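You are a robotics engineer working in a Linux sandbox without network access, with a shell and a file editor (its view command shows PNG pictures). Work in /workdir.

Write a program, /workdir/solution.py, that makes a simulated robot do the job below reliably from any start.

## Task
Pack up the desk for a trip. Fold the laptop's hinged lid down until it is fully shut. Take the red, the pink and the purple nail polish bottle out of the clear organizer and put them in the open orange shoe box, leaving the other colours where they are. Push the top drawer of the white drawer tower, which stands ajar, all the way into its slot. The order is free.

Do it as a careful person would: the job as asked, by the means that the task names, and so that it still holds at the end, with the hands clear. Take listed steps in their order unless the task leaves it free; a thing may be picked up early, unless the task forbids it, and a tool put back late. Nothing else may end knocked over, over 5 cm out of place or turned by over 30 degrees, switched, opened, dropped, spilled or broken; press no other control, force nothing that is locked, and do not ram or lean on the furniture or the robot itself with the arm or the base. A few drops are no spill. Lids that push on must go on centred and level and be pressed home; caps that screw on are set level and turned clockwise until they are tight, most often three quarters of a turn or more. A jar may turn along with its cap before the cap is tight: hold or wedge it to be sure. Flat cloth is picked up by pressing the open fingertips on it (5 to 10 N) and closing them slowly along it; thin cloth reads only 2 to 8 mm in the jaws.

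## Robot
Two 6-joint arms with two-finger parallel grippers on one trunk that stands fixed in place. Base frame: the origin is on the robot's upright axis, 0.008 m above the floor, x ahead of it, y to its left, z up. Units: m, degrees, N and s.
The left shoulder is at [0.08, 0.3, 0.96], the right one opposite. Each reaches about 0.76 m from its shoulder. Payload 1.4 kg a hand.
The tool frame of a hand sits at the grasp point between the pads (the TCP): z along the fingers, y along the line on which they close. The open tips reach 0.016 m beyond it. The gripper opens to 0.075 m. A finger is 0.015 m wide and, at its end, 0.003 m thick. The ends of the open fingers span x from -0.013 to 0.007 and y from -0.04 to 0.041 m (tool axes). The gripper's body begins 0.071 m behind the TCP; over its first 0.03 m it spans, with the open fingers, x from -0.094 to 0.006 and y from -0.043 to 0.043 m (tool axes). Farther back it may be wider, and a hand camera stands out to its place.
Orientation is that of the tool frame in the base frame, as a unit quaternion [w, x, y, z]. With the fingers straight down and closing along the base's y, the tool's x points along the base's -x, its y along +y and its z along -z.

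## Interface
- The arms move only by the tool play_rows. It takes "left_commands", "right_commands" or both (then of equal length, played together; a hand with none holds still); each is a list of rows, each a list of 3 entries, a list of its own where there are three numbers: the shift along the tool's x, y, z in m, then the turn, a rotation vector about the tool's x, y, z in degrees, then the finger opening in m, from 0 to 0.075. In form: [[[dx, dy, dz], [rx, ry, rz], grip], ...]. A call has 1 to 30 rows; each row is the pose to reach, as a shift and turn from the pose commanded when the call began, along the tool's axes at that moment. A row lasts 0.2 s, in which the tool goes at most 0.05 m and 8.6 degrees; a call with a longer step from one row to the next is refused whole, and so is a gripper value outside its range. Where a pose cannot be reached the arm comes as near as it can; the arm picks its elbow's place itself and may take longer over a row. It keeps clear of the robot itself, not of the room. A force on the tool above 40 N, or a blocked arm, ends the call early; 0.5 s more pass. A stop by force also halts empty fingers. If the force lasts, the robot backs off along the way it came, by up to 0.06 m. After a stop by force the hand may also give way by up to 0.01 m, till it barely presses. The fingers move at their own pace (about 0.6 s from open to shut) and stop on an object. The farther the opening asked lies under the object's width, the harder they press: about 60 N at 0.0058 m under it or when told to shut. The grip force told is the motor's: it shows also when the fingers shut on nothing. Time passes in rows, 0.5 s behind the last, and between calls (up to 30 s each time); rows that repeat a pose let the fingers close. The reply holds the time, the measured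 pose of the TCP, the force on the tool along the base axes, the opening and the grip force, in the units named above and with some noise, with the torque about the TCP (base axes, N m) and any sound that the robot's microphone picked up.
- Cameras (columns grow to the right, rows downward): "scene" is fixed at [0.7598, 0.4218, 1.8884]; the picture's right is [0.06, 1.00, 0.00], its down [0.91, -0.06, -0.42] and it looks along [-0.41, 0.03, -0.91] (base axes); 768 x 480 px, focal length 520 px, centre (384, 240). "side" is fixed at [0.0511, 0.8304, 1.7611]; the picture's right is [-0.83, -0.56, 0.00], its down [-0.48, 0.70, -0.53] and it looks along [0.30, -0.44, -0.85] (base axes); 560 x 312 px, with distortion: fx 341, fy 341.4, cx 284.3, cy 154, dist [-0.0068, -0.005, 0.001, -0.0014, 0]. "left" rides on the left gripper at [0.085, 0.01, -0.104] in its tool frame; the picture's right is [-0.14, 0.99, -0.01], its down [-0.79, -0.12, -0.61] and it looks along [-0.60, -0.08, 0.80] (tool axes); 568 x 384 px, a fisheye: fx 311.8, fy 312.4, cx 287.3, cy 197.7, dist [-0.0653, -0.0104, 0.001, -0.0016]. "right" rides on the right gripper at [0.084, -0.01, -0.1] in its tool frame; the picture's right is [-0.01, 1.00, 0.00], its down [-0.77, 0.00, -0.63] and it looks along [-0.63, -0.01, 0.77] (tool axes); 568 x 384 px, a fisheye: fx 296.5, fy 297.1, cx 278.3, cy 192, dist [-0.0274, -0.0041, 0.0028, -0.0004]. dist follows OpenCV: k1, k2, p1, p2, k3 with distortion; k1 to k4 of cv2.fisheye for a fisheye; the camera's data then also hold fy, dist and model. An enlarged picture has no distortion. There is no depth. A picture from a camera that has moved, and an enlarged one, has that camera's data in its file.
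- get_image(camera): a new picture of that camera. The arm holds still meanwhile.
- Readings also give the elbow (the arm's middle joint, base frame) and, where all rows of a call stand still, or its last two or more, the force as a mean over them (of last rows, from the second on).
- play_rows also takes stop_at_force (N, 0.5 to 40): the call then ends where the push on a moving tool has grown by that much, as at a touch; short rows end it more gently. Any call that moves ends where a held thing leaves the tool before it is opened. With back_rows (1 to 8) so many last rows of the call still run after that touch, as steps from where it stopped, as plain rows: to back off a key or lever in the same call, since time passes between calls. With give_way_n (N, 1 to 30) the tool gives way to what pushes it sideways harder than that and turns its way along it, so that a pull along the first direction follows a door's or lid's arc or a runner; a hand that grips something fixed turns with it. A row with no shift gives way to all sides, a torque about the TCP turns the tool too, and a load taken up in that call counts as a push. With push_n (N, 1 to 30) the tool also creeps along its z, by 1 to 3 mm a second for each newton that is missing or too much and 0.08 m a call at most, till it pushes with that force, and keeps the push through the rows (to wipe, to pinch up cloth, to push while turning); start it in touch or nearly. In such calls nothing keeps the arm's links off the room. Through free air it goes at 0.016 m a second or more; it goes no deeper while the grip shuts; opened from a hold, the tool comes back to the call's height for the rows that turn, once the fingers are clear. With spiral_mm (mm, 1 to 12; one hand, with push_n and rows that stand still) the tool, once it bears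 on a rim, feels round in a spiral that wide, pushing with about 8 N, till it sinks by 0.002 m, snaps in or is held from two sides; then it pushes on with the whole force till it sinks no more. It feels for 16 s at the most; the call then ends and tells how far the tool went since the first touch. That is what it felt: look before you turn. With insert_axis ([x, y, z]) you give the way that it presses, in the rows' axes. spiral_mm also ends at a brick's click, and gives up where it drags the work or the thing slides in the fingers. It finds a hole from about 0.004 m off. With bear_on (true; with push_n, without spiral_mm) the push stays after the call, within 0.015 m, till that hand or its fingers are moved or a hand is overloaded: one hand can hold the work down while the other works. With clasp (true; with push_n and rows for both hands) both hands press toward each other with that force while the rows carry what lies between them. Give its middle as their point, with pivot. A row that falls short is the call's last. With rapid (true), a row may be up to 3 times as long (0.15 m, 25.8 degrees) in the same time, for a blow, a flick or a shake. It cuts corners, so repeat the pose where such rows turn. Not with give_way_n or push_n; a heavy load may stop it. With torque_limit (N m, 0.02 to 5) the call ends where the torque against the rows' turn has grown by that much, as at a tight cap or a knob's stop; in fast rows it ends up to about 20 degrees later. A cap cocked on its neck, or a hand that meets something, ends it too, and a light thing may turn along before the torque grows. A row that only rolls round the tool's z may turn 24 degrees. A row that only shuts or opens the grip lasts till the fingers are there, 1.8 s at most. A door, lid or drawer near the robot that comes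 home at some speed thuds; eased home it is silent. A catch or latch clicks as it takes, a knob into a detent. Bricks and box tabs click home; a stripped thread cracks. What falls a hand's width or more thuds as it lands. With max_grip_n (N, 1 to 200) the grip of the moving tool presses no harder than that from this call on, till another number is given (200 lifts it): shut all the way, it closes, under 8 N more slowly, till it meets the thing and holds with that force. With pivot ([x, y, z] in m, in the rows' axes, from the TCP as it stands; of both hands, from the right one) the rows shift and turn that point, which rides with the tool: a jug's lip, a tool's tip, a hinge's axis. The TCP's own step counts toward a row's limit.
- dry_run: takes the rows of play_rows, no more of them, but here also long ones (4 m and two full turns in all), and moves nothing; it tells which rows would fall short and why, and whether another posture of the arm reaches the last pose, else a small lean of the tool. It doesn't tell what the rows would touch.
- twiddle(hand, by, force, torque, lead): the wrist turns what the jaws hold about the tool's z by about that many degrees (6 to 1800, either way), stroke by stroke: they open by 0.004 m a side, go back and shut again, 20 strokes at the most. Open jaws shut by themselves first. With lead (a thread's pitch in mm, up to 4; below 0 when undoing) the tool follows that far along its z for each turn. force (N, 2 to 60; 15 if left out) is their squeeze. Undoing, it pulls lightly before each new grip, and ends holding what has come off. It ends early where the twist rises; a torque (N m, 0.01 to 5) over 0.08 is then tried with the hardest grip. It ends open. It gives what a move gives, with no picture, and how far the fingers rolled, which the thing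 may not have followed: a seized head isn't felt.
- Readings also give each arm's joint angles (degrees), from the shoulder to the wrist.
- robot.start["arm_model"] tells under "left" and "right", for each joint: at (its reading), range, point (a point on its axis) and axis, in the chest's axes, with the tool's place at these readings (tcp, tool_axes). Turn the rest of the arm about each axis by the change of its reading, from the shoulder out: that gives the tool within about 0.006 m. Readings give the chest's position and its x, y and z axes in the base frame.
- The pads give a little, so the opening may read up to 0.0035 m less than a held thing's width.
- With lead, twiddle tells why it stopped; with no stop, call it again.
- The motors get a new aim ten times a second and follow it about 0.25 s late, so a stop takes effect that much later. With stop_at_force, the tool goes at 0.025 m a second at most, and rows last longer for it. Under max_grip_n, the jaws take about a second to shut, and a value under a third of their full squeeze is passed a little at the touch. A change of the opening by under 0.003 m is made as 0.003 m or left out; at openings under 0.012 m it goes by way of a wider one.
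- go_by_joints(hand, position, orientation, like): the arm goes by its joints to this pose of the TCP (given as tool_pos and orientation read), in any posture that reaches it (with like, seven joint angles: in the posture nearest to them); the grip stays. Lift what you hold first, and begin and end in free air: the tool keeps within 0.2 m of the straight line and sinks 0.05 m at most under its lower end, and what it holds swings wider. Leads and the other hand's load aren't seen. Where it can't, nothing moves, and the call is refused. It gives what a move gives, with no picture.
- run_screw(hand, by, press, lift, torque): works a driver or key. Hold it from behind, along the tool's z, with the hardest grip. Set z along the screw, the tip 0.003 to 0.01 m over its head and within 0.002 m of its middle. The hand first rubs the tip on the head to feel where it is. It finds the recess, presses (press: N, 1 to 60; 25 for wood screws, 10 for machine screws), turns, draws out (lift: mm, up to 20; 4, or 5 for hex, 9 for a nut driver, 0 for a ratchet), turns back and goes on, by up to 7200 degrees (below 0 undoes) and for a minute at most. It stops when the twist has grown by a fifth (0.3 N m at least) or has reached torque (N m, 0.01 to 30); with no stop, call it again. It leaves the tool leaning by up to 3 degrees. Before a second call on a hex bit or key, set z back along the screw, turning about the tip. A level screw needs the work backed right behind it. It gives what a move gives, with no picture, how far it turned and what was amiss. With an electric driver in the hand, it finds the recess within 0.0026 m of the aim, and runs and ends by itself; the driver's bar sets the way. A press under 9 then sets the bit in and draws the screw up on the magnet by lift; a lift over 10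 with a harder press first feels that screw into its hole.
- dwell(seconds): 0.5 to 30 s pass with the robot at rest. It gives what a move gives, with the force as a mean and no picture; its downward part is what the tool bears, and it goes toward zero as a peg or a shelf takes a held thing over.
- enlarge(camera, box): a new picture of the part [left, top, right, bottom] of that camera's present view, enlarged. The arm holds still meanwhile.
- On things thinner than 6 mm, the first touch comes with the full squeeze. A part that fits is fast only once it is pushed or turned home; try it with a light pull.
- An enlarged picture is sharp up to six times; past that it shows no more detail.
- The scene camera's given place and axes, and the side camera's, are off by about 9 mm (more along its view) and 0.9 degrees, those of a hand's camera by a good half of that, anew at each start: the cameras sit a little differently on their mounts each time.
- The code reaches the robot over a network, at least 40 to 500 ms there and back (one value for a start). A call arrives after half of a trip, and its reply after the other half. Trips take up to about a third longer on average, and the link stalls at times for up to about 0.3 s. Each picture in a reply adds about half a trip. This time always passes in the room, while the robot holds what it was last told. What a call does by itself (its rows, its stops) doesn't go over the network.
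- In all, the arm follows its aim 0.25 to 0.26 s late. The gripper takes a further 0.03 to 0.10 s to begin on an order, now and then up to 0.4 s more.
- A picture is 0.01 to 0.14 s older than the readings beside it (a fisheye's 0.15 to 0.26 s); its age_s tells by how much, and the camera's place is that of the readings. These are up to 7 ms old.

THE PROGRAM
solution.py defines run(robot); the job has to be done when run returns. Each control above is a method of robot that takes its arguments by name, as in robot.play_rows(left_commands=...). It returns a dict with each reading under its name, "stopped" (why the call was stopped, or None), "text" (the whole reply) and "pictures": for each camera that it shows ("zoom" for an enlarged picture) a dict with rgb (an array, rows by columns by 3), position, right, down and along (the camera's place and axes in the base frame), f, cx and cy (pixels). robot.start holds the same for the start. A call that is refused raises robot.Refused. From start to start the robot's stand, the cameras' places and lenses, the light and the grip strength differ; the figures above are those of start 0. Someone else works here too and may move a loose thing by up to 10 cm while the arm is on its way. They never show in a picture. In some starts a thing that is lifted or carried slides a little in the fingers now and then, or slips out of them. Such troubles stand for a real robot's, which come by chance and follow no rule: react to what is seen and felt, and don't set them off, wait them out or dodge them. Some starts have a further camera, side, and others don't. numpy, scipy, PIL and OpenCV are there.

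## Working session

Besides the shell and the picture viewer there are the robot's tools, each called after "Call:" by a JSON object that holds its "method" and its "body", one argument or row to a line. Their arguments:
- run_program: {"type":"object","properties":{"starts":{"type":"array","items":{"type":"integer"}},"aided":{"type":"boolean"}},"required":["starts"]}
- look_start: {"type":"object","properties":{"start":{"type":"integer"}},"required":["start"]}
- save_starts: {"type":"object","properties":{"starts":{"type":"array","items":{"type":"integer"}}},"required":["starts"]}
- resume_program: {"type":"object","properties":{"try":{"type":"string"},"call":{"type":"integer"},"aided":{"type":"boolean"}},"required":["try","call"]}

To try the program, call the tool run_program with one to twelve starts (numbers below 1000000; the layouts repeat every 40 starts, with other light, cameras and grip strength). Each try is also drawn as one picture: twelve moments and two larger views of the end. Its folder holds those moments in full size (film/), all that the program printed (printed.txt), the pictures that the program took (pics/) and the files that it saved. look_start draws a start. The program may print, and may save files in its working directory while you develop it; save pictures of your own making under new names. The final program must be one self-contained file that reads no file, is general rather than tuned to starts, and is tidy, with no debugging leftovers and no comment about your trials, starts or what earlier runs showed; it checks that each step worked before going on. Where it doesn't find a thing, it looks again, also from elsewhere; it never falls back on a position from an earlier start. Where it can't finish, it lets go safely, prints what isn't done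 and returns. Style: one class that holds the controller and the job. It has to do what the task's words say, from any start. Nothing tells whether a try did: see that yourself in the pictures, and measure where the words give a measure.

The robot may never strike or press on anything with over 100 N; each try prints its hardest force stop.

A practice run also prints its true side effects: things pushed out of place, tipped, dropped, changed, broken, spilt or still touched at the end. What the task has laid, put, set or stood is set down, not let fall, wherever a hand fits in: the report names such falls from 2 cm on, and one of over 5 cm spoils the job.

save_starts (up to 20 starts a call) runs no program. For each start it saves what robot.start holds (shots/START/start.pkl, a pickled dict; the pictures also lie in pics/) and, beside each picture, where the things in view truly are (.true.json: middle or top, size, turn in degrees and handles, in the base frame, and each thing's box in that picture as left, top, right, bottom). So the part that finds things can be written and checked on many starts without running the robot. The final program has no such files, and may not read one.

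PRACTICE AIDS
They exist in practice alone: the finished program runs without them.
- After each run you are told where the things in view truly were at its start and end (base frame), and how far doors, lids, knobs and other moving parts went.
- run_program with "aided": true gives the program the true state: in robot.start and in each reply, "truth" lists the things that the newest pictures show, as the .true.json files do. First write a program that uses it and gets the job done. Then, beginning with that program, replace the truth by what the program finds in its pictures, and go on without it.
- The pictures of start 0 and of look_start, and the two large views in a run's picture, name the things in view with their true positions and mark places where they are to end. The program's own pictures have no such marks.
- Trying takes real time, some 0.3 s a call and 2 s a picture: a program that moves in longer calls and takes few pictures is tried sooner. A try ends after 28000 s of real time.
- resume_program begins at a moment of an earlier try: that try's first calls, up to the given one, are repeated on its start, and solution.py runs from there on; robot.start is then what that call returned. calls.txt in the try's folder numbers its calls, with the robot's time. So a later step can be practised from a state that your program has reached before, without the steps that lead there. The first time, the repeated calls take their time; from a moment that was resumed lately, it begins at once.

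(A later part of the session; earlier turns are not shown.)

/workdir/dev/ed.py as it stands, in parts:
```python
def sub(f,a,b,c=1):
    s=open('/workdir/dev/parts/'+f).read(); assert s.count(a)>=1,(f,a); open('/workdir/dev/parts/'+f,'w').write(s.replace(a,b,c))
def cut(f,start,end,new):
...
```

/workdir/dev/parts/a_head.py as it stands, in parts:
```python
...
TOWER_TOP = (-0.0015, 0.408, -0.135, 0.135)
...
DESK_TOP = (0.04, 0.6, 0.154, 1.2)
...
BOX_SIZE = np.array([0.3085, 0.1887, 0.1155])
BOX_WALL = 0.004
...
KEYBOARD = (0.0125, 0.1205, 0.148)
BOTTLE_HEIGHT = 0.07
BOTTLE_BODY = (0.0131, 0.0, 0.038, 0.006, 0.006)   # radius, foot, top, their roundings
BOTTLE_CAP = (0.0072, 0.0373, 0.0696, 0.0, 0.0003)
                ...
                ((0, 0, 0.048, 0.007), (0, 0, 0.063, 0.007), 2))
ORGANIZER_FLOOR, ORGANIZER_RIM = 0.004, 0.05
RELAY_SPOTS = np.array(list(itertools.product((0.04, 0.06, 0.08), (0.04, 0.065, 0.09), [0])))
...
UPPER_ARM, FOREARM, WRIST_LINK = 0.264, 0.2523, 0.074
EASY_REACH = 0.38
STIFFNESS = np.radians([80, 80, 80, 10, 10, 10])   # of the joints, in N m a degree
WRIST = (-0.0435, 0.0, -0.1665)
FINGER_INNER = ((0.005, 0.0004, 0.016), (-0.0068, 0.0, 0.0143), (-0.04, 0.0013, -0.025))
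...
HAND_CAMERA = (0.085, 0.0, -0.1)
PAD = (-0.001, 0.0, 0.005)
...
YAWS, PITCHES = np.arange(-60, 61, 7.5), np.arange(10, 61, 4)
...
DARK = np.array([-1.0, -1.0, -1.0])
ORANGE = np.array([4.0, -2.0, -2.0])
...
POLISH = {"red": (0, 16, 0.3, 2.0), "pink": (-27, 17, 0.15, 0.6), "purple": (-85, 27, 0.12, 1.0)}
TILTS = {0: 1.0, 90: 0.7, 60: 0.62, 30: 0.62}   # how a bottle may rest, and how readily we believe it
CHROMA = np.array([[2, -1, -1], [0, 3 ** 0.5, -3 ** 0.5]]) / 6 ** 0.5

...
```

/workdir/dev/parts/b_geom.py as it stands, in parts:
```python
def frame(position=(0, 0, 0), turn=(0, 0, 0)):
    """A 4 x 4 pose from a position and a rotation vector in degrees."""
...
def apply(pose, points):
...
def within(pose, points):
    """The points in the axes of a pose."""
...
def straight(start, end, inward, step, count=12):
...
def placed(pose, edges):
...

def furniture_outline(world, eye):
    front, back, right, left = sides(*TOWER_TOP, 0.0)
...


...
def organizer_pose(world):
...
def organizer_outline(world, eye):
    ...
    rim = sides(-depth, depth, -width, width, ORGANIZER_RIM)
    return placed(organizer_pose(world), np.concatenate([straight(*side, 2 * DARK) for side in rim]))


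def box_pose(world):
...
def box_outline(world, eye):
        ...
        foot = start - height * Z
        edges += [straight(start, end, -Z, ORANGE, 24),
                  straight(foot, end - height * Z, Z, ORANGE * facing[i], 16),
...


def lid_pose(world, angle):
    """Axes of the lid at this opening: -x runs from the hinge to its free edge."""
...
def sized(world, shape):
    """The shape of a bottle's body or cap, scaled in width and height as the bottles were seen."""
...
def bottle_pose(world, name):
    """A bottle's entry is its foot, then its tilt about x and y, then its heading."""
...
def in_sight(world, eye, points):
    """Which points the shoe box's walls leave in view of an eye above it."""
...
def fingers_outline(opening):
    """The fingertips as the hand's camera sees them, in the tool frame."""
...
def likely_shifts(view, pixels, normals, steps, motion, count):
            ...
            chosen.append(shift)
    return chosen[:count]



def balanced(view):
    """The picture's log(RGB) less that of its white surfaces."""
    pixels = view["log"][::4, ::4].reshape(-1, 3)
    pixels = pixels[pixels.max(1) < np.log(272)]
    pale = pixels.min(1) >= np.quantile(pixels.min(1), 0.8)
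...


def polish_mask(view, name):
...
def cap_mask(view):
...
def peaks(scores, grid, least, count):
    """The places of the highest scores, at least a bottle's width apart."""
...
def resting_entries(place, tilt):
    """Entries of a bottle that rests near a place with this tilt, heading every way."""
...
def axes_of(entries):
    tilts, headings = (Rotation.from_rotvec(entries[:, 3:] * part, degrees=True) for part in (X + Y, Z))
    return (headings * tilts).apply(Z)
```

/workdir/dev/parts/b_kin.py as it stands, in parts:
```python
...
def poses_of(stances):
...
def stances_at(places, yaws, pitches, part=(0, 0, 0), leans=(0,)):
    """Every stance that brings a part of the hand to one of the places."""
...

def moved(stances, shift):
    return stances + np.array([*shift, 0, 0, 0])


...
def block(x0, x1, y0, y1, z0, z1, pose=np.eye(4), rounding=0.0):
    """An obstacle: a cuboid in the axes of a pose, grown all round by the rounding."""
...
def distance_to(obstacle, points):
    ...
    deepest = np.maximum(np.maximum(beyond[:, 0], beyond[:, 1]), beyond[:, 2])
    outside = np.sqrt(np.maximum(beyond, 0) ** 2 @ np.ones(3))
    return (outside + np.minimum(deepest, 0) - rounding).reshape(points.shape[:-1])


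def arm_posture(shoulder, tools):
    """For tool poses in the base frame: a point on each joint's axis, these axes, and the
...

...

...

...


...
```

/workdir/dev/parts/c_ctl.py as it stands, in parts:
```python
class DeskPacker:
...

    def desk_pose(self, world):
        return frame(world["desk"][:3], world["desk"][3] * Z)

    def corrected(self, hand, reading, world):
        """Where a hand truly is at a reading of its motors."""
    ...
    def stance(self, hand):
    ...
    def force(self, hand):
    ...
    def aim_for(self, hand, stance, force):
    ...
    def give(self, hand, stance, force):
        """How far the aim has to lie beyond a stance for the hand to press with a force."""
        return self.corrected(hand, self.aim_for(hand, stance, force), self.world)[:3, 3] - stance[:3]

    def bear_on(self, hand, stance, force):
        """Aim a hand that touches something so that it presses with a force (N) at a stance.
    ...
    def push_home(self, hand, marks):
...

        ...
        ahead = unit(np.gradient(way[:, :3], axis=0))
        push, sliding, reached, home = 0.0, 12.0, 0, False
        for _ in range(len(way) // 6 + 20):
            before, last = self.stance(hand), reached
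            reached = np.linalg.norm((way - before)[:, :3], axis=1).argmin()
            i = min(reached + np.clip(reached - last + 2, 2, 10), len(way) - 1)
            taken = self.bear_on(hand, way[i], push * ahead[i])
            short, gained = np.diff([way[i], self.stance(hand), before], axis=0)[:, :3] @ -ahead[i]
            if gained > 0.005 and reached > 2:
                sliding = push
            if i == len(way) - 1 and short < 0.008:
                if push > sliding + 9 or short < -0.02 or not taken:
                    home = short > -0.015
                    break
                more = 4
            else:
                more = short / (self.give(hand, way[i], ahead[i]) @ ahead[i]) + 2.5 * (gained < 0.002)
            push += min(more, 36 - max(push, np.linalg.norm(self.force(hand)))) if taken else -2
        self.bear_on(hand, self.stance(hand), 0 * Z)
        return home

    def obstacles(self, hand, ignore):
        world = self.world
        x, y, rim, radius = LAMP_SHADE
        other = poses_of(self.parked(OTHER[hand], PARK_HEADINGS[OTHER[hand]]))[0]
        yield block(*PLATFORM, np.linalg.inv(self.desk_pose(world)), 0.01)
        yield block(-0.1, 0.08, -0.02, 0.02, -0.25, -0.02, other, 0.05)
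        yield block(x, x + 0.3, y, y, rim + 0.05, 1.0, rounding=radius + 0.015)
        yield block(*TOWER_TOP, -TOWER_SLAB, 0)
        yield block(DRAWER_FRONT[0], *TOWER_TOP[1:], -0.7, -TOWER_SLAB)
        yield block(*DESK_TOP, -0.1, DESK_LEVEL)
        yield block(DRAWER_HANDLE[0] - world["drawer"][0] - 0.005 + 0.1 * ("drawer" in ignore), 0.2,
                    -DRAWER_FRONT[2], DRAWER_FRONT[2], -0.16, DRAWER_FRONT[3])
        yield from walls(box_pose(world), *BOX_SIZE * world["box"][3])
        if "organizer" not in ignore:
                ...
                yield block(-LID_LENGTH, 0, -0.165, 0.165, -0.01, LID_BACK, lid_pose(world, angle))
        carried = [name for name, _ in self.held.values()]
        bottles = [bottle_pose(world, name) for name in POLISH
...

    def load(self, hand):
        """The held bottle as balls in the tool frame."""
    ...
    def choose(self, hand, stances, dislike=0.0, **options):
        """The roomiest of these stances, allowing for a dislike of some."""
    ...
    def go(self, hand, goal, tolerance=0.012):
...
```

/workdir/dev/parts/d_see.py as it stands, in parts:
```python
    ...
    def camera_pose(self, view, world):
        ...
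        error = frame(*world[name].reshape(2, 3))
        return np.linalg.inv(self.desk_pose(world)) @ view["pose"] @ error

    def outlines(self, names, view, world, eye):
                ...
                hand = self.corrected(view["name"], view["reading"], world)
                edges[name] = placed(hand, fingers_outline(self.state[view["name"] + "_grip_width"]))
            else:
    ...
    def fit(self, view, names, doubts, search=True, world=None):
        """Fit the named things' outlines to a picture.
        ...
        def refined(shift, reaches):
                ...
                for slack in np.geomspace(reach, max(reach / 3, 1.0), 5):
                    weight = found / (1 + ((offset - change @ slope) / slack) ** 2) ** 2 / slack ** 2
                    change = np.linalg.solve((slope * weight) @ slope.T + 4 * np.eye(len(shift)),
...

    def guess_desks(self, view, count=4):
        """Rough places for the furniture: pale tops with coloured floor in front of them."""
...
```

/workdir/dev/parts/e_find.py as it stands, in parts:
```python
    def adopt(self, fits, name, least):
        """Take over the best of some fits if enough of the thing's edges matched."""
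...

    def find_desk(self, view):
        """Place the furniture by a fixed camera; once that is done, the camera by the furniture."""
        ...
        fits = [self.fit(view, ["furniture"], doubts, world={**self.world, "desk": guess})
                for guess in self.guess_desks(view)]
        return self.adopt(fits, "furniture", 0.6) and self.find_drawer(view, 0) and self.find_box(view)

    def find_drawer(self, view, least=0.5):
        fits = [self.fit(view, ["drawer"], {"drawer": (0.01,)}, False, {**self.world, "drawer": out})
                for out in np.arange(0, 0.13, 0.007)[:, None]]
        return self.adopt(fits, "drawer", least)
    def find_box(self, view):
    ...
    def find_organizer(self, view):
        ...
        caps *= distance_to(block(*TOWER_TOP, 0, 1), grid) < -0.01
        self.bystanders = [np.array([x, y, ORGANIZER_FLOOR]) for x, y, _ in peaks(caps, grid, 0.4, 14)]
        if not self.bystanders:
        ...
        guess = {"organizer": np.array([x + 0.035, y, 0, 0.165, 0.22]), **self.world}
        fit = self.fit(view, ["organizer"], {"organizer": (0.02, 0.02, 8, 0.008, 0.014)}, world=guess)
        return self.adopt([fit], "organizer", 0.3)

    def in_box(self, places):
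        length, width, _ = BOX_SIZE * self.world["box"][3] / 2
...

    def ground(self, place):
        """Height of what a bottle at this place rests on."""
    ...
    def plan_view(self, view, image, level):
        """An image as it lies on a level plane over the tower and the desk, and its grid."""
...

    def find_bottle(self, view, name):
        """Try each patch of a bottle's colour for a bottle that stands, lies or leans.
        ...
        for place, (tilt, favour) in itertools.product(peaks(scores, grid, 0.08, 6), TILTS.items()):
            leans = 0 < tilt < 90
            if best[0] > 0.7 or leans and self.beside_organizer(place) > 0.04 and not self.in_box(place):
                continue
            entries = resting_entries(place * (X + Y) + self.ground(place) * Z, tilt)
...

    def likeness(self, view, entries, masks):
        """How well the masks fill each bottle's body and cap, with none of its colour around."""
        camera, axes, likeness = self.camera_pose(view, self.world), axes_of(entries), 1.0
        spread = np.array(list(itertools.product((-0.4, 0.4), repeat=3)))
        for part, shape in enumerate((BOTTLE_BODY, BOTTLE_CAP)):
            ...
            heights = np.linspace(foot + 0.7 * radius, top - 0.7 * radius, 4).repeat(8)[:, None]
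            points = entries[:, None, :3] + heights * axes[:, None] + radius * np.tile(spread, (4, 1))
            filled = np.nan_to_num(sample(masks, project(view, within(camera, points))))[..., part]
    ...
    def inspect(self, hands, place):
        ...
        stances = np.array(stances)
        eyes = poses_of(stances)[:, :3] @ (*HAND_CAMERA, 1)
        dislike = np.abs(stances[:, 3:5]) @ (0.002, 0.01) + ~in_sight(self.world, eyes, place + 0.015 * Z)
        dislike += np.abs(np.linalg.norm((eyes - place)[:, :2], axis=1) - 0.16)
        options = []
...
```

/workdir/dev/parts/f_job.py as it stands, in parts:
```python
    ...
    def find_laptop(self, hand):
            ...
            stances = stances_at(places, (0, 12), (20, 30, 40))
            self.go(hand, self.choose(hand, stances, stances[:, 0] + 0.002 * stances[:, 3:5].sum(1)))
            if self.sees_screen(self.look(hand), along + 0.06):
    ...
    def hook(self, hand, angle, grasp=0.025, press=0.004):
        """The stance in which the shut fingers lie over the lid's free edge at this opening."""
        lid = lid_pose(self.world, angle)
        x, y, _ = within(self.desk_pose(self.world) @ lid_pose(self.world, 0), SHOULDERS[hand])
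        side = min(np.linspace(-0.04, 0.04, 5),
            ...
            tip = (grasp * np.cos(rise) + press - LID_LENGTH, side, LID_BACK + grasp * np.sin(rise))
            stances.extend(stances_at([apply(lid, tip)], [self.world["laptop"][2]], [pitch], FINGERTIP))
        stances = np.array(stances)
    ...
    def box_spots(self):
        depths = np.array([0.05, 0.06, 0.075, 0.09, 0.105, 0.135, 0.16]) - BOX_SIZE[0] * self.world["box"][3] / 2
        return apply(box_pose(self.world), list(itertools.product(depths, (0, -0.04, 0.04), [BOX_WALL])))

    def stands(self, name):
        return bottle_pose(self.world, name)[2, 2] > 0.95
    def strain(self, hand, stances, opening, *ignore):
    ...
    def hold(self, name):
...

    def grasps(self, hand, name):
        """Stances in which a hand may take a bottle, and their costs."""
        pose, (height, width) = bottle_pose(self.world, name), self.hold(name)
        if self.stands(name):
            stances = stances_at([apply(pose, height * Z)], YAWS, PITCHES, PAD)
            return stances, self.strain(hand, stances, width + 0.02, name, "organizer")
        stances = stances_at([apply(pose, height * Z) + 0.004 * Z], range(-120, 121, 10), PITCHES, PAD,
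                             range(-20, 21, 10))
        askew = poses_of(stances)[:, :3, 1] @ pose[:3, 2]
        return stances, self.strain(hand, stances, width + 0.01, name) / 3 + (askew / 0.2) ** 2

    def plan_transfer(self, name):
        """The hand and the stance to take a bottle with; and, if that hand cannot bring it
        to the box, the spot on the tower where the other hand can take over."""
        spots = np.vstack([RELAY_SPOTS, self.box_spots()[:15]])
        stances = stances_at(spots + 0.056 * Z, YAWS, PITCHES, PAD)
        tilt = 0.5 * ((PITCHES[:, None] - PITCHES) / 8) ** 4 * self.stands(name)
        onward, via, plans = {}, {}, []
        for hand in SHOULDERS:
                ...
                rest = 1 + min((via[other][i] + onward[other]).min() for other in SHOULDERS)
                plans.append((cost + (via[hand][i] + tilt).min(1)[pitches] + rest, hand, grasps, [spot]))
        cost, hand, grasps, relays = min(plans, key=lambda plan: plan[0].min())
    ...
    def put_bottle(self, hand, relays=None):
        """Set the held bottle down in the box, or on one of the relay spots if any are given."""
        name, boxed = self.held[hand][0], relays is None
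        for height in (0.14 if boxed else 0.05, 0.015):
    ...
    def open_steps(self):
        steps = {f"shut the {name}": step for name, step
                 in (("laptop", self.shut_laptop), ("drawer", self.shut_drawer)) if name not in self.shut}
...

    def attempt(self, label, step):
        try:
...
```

View /workdir/dev/m.png

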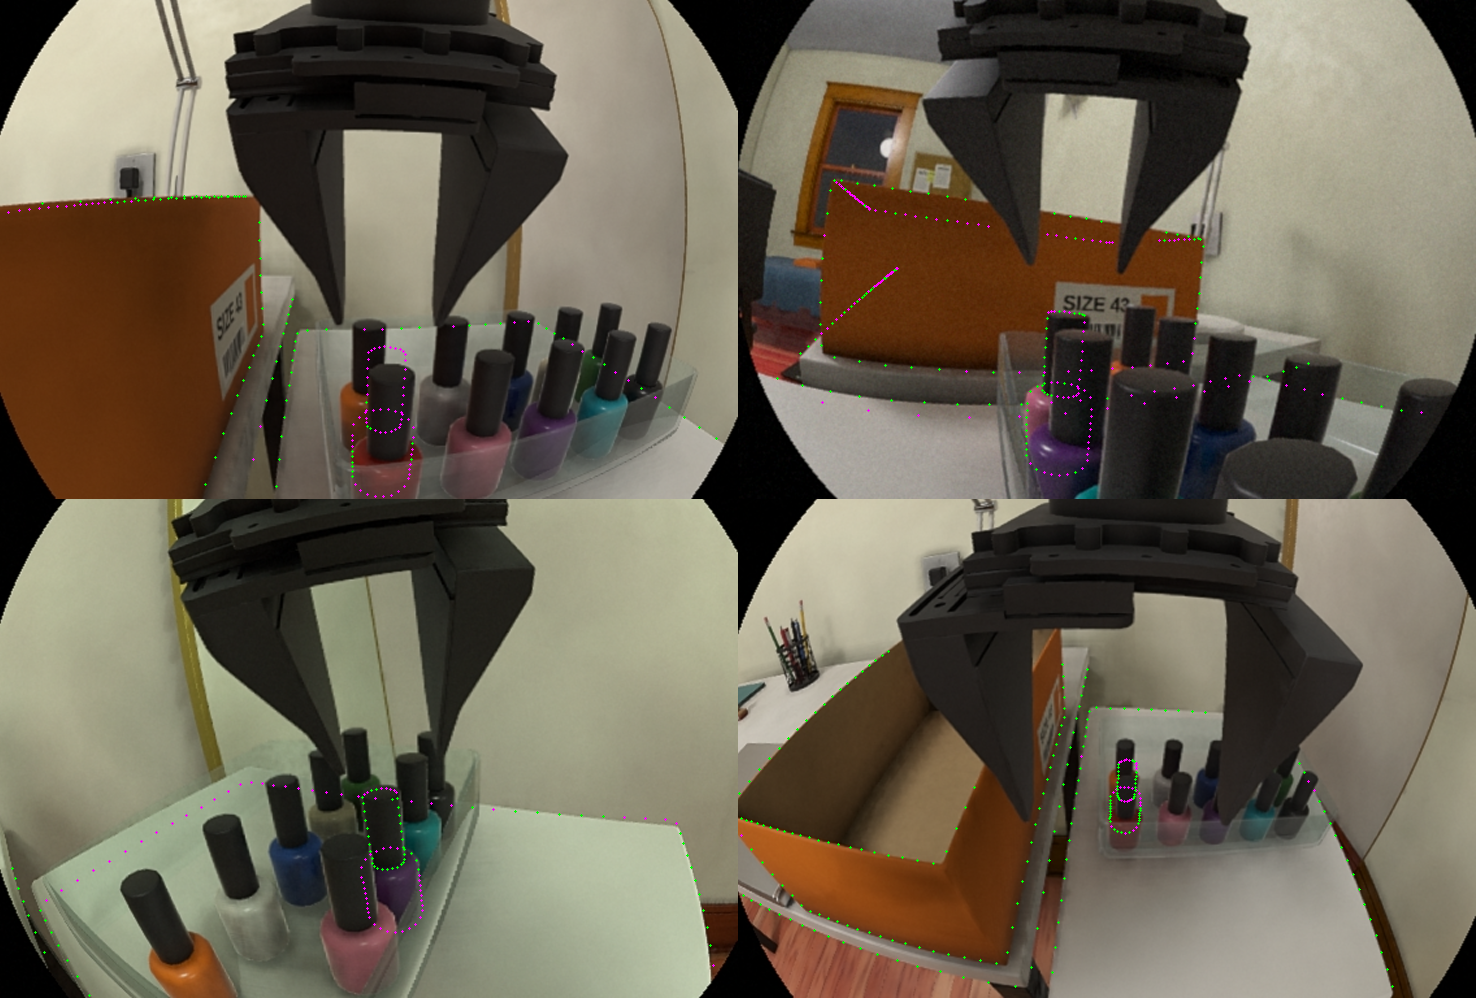

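```bash
cd /workdir/dev; cat > /tmp/e.py <<'E'
import sys;sys.path.insert(0,'/workdir/dev')
from ed import *
cut('c_ctl.py','        push, sliding, reached, home','    def obstacles(','''        push, sliding, reached, home = 0.0, 12.0, 0, False
        for _ in range(len(way) // 6 + 20):
            before, last = self.stance(hand), reached
            reached = np.linalg.norm((way - before)[:, :3], axis=1).argmin()
            i = min(reached + np.clip(reached - last + 2, 2, 10), len(way) - 1)
            taken = self.bear_on(hand, way[i], push * ahead[i])
            after = before if self.state["stopped"] else self.stance(hand)
            short, gained = np.diff([way[i], after, before], axis=0)[:, :3] @ -ahead[i]
            spare = MOST_PUSH - max(push - 4, np.linalg.norm(self.force(hand)))
            arrived = i == len(way) - 1 and short < 0.008
            if gained > 0.005 and reached > 2:
                sliding = push
            bears = push > sliding + 7 or not taken or (spare < 2 and gained < 0.002)
            if self.state["stopped"] or (arrived and (bears or short < -0.02)):
                home = arrived and short > -0.015
                break
            softness = self.give(hand, way[i], ahead[i]) @ ahead[i]
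            more = 4 if arrived else short / softness + 2.5 * (gained < 0.002)
            push += min(more, spare) if taken else -2
        self.bear_on(hand, self.stance(hand), 0 * Z)
        return home

    # ------------------------------------------------------------------ finding a way

    def bottle_blocks(self, ignore):
        """Body and cap of each bottle that is neither ignored nor carried."""
        names = self.world.keys() - ignore - {name for name, _ in self.held.values()}
        poses = [bottle_pose(self.world, name) for name in POLISH if name in names]
        for pose in poses + [frame(place) for place in self.bystanders]:
            for radius, foot, top, *_ in sized(self.world, (BOTTLE_BODY, BOTTLE_CAP)):
                yield block(0, 0, 0, 0, foot + radius, top - 0.6 * radius, pose, radius)

''')
cut('c_ctl.py','        carried = [name','    def load(','''        yield from self.bottle_blocks(ignore)

''')
sub('a_head.py','BOTTLE_HEIGHT = 0.07\n','')
sub('a_head.py','EASY_REACH = 0.38\n','EASY_REACH = 0.38\nMOST_PUSH = 33                                  # N\n')
sub('a_head.py','STIFFNESS = np.radians([80, 80, 80, 10, 10, 10])   # of the joints, in N m a degree','STIFFNESS = np.radians([80, 80, 80, 10, 10, 10])   # of the joints, N m a degree')
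sub('a_head.py','TILTS = {0: 1.0, 90: 0.7, 60: 0.62, 30: 0.62}   # how a bottle may rest, and how readily we believe it\n','')
sub('a_head.py','ORGANIZER_FLOOR,','TILTS = {0: 1.0, 90: 0.7, 60: 0.62, 30: 0.62}   # how a bottle may rest, and how likely that is\nORGANIZER_FLOOR,')
cut('f_job.py','    def grasps(','    def plan_transfer(','''    def grasps(self, hand, name):
        """Stances in which a hand may take a bottle, and their costs."""
        pose, (height, width) = bottle_pose(self.world, name), self.hold(name)
        place = apply(pose, height * Z)
        if not self.stands(name):
            yaws, leans = range(-120, 121, 10), range(-20, 21, 10)
            stances = stances_at([place + 0.004 * Z], yaws, PITCHES, PAD, leans)
            askew = poses_of(stances)[:, :3, 1] @ pose[:3, 2]
            return stances, self.strain(hand, stances, width + 0.01, name) / 3 + (askew / 0.2) ** 2
        stances = stances_at([place], YAWS, PITCHES, PAD)
        sights = np.linspace(apply(pose, 0.03 * Z), eyes_of(stances) + 0.02 * Z, 20, axis=1)
        clearance = np.ones(len(stances))
        for other in self.bottle_blocks([name]):
            clearance = np.minimum(clearance, distance_to(other, sights).min(1))
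        hidden = np.clip(1 - clearance / 0.012, 0, 1.5)
        return stances, self.strain(hand, stances, width + 0.02, name, "organizer") + hidden

''')
sub('b_kin.py','def moved(','''def eyes_of(stances):
    return poses_of(stances)[:, :3] @ (*HAND_CAMERA, 1)


def moved(''')
sub('e_find.py','''        eyes = poses_of(stances)[:, :3] @ (*HAND_CAMERA, 1)
        dislike = np.abs(stances[:, 3:5]) @ (0.002, 0.01) + ~in_sight(self.world, eyes, place + 0.015 * Z)
''','''        eyes = eyes_of(stances)
        dislike = np.abs(stances[:, 3:5]) @ (0.002, 0.01)
        dislike += ~in_sight(self.world, eyes, place + 0.015 * Z)
''')
sub('b_geom.py','straight(start, end, -Z, ORANGE, 24)','straight(start, end, -Z, ORANGE * (facing[i] or eye[2] > height), 24)')
cut('e_find.py','    def in_box(','    def ground(','''    def in_box(self, place):
        return outside(box_pose(self.world), BOX_SIZE[:2] * self.world["box"][3], place) < 0

    def beside_organizer(self, place):
        return outside(organizer_pose(self.world), self.world["organizer"][3:], place)

''')
sub('b_kin.py','def arm_posture(','''def outside(pose, size, place):
    """How far a place lies outside a level rectangle about a pose."""
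    return (np.abs(within(pose, place)[:2]) - size / 2).max()


def arm_posture(''')
sub('b_kin.py','''    outside = np.sqrt(np.maximum(beyond, 0) ** 2 @ np.ones(3))
    return (outside + np''','''    apart = np.sqrt(np.maximum(beyond, 0) ** 2 @ np.ones(3))
    return (apart + np''')
cut('e_find.py','    def find_bottle(','    def likeness(','''    def patches(self, view, name, colour, dark):
        """Where a bottle was last seen, and places where its colour shows beside a black cap."""
        if name in self.world:
            yield apply(bottle_pose(self.world, name), 0.015 * Z)
        plan, grid = self.plan_view(view, np.dstack([colour, dark]), 0.022)
        blobs = cv2.GaussianBlur(plan, (0, 0), 4) - 1.5 * cv2.GaussianBlur(plan, (0, 0), 14)
        capped = cv2.dilate(blobs[..., 1], np.ones((51, 51))) > 0.08
        tower, desk = (distance_to(block(*top, -1, 1), grid) for top in (TOWER_TOP, DESK_TOP))
        overhang = np.minimum(tower, desk)
        scores = blobs[..., 0] - 20 * overhang.clip(-0.025, 0)
        scores *= capped & (overhang < 0.011) & (blobs[..., 0] > 0.08)
        for other in filter(self.packed, POLISH.keys() - {name}):
            middle = apply(bottle_pose(self.world, other), 0.02 * Z)
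            scores *= np.linalg.norm(grid - middle, axis=2) > 0.022
        yield from peaks(scores, grid, 0.08, 6)

    def find_bottle(self, view, name):
        """Try each patch of a bottle's colour for a bottle that stands, lies or leans.

        Returns how convincing the best of them is, from 0 to 1, and its entry.
        """
        colour, dark = polish_mask(view, name), cap_mask(view)
        masks = np.dstack([colour + 0.5 * (dark & ~colour), dark]).astype(np.float32)
        best = 0.0, None
        for place, tilt in itertools.product(self.patches(view, name, colour, dark), TILTS):
            leans, propped = 0 < tilt < 90, self.beside_organizer(place) < 0.04 or self.in_box(place)
            if best[0] > 0.7 or (leans and not propped):
                continue
            entries = resting_entries(place * (X + Y) + self.ground(place) * Z, tilt)
            filled = self.likeness(view, entries, masks)
            if filled.max() > 0.3:
                doubts = {name: (0.003, 0.003, 0.001, 0, 10 * leans, 10 * (tilt > 0))}
                world, shares = self.fit(view, [name], doubts,
                                         world={**self.world, name: entries[filled.argmax()]})
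                likeness, = self.likeness(view, world[name][None], masks)
                merit = TILTS[tilt] * shares[name] ** 0.5 * likeness
                best = max(best, (merit, world[name]), key=lambda guess: guess[0])
        return best

''')
sub('e_find.py','''            leans, propped = 0 < tilt < 90, self.beside_organizer(place) < 0.04 or self.in_box(place)
''','''            leans = 0 < tilt < 90
            propped = self.beside_organizer(place) < 0.04 or self.in_box(place)
''')
# line lengths
sub('b_geom.py','''    return placed(organizer_pose(world), np.concatenate([straight(*side, 2 * DARK) for side in rim]))''','''    edges = np.concatenate([straight(*side, 2 * DARK) for side in rim])
    return placed(organizer_pose(world), edges)''')
sub('b_geom.py','''    tilts, headings = (Rotation.from_rotvec(entries[:, 3:] * part, degrees=True) for part in (X + Y, Z))
''','''    """The long axes of bottles."""
    turns = np.radians(entries[:, 3:])
    tilts, headings = Rotation.from_rotvec(turns * (X + Y)), Rotation.from_rotvec(turns * Z)
''')
sub('b_geom.py','    return chosen[:count]\n\n\n\n','    return chosen[:count]\n\n\n')
sub('c_ctl.py','''        return self.corrected(hand, self.aim_for(hand, stance, force), self.world)[:3, 3] - stance[:3]''','''        aim = self.corrected(hand, self.aim_for(hand, stance, force), self.world)
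        return aim[:3, 3] - stance[:3]''')
sub('d_see.py','''                edges[name] = placed(hand, fingers_outline(self.state[view["name"] + "_grip_width"]))''','''                opening = self.state[view["name"] + "_grip_width"]
                edges[name] = placed(hand, fingers_outline(opening))''')
sub('d_see.py','''                    weight = found / (1 + ((offset - change @ slope) / slack) ** 2) ** 2 / slack ** 2''','''                    weight = found / (slack + (offset - change @ slope) ** 2 / slack) ** 2''')
sub('e_find.py','''        return self.adopt(fits, "furniture", 0.6) and self.find_drawer(view, 0) and self.find_box(view)''','''        found = self.adopt(fits, "furniture", 0.6)
        return found and self.find_drawer(view, 0) and self.find_box(view)''')
sub('e_find.py','''        fits = [self.fit(view, ["drawer"], {"drawer": (0.01,)}, False, {**self.world, "drawer": out})
                for out in np.arange(0, 0.13, 0.007)[:, None]]''','''        guesses = [{**self.world, "drawer": out} for out in np.arange(0, 0.13, 0.007)[:, None]]
        fits = [self.fit(view, ["drawer"], {"drawer": (0.01,)}, False, guess) for guess in guesses]''')
sub('e_find.py','''        self.bystanders = [np.array([x, y, ORGANIZER_FLOOR]) for x, y, _ in peaks(caps, grid, 0.4, 14)]''','''        self.bystanders = list(peaks(caps, grid * (X + Y) + ORGANIZER_FLOOR * Z, 0.4, 14))''')
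sub('e_find.py','''        fit = self.fit(view, ["organizer"], {"organizer": (0.02, 0.02, 8, 0.008, 0.014)}, world=guess)
        return self.adopt([fit], "organizer", 0.3)''','''        doubts = {"organizer": (0.02, 0.02, 8, 0.008, 0.014)}
        return self.adopt([self.fit(view, ["organizer"], doubts, world=guess)], "organizer", 0.3)''')
sub('e_find.py','''        spread = np.array(list(itertools.product((-0.4, 0.4), repeat=3)))''','''        spread = np.array(list(itertools.product((-0.4, 0.4), repeat=3)) * 4)''')
sub('e_find.py','radius * np.tile(spread, (4, 1))','radius * spread')
sub('f_job.py','''            self.go(hand, self.choose(hand, stances, stances[:, 0] + 0.002 * stances[:, 3:5].sum(1)))''','''            self.go(hand, self.choose(hand, stances, stances @ (1, 0, 0, 0.002, 0.002, 0)))''')
sub('f_job.py','''        lid = lid_pose(self.world, angle)
''','''        lid, yaw = lid_pose(self.world, angle), self.world["laptop"][2]
''')
sub('f_job.py','[self.world["laptop"][2]], [pitch]','[yaw], [pitch]')
cut('f_job.py','        depths = np.array([0.05','    def stands(','''        front = -BOX_SIZE[0] * self.world["box"][3] / 2
        depths = front + np.array([0.05, 0.06, 0.075, 0.09, 0.105, 0.135, 0.16])
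        spots = list(itertools.product(depths, (0, -0.04, 0.04), [BOX_WALL]))
        return apply(box_pose(self.world), spots)

''')
sub('f_job.py','''                plans.append((cost + (via[hand][i] + tilt).min(1)[pitches] + rest, hand, grasps, [spot]))''','''                setting = (via[hand][i] + tilt).min(1)[pitches]
                plans.append((cost + setting + rest, hand, grasps, [spot]))''')
cut('f_job.py','        steps = {f"shut the','    def attempt(','''        lids = {"laptop": self.shut_laptop, "drawer": self.shut_drawer}
        steps = {f"shut the {name}": step for name, step in lids.items() if name not in self.shut}
        for name in itertools.filterfalse(self.packed, POLISH):
            steps[f"put the {name} bottle in the box"] = functools.partial(self.pack_bottle, name)
        return steps

''')
sub('f_job.py','lids = {','parts = {');sub('f_job.py','lids.items','parts.items')
sub('f_job.py','name, boxed = self.held[hand][0], relays is None','boxed = relays is None')
for f in ('c_ctl.py','d_see.py','f_job.py'):
    s=open('/workdir/dev/parts/'+f).read().replace('''    def desk_pose(self, world):
        return frame(world["desk"][:3], world["desk"][3] * Z)

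''','').replace('self.desk_pose(','desk_pose(');open('/workdir/dev/parts/'+f,'w').write(s)
sub('b_geom.py','def furniture_outline(','''def desk_pose(world):
    return frame(world["desk"][:3], world["desk"][3] * Z)


def furniture_outline(''')
s=open('/workdir/dev/parts/d_see.py').read();i=s.index('    def guess_desks(');g=s[i:];open('/workdir/dev/parts/d_see.py','w').write(s[:i])
g='\n'.join(l[4:] for l in g.rstrip().split('\n')).replace('(self, view','(view')
sub('b_geom.py','def balanced(',g+'\n\n\ndef balanced(')
sub('e_find.py','self.guess_desks','guess_desks')
E
python3 /tmp/e.py; ./build.sh; awk 'length>100{print FILENAME": "FNR": "$0}' parts/*.py; cat > t10.py <<'E'
from rec import *
for run,n,c in (('017_start16',8,'red'),('017_start25',18,'pink'),('017_start26',22,'purple'),('013_start14',21,'purple')):
    J0,_=at(run,n);J,v=at(run,n,True);J.world[c]=J0.world[c];print(v['name'],J.world[c],J.find_bottle(v,c));print('   ',J.plan_transfer(c))
E
python3 t10.py
```

```text
left [0.173 0.088 0.004 0.    0.    0.   ] (np.float64(0.41260149613499086), array([0.191, 0.087, 0.004, 0.   , 0.   , 0.   ]))
    ('left', array([ 0.169,  0.088,  0.064,  0.   , 34.   ,  0.   ]), None)
right [0.186 0.06  0.004 0.    0.    0.   ] (np.float64(0.6364949544270834), array([0.185, 0.058, 0.003, 0.   , 0.   , 0.   ]))
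    ('right', array([ 0.183,  0.056,  0.061, 60.   , 58.   ,  0.   ]), [array([0.04, 0.04, 0.  ])])
left [ 0.161 -0.001  0.004  0.     0.     0.   ] (np.float64(0.8615913094748076), array([ 0.16 , -0.001,  0.004,  0.   ,  0.   ,  0.   ]))
    ('left', array([  0.159,   0.003,   0.063, -52.5  ,  38.   ,   0.   ]), None)Traceback (most recent call last):
  File "/workdir/dev/t10.py", line 3, in <module>
    J0,_=at(run,n);J,v=at(run,n,True);J.world[c]=J0.world[c];print(v['name'],J.world[c],J.find_bottle(v,c));print('   ',J.plan_transfer(c))
                                                                                        ~~~~~~~~~~~~~^^^^^
  File "/workdir/solution.py", line 1027, in find_bottle
    filled = self.likeness(view, entries, masks)
  File "/workdir/solution.py", line 1042, in likeness
    radius, foot, top, *_ = sized(self.world, shape)
                            ~~~~~^^^^^^^^^^^^^^^^^^^
  File "/workdir/solution.py", line 262, in sized
    return shape * world["bottle size"][[0, 1, 1, 0, 0]]
                   ~~~~~~~~~~~~~~~~~~~~^^^^^^^^^^^^^^^^^
IndexError: index 1 is out of bounds for axis 0 with size 1
```

```bash
cd /workdir && ls dev dev/parts && wc -l dev/parts/*.py solution.py && cat dev/build.sh && ls runs 2>/dev/null | tail -5; ls
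```

```text
dev:
base.py
build.sh
bundle.py
cal1.py
cal2.py
cal3.py
col.py
collect1.py
common.py
dims.py
ed.py
eng.py
err.pkl
err.py
exp.sh
k1.py
kin.py
lamp.py
layout.py
lg
m.png
m2.png
mont.py
mount.py
o1.png
o1.py
off.py
parts
rec.py
shape.py
sheet.py
sheet0.png
sheet12.png
sheet18.png
sheet24.png
sheet30.png
sheet36.png
sheet6.png
sizes.py
sm
t1.py
t10.py
t11.py
t2.py
t3.py
t4.py
t5.pkl
t5.py
t6.py
t7.py
t8.py
t9.py
t_bot.py
t_fing.py
t_kin.py
t_scene.py
v1.py
v2.py
v3.py
x1.py
x2.py
x3.py
z1.py
z_dev.py

dev/parts:
a_head.py
b_geom.py
b_kin.py
c_ctl.py
d_see.py
e_find.py
f_job.py
    82 dev/parts/a_head.py
   353 dev/parts/b_geom.py
   133 dev/parts/b_kin.py
   247 dev/parts/c_ctl.py
   111 dev/parts/d_see.py
   223 dev/parts/e_find.py
   322 dev/parts/f_job.py
  1471 solution.py
  2942 total
#!/bin/bash
# build.sh [dev]
cd /workdir/dev && cat parts/*.py > ../solution.py; [ "$1" = dev ] && cat z_dev.py >> ../solution.py; python3 -c "import ast;ast.parse(open('../solution.py').read())"
017_start19
017_start22
017_start23
017_start25
017_start26
dev
pics
runs
shots
solution.py
start0
```

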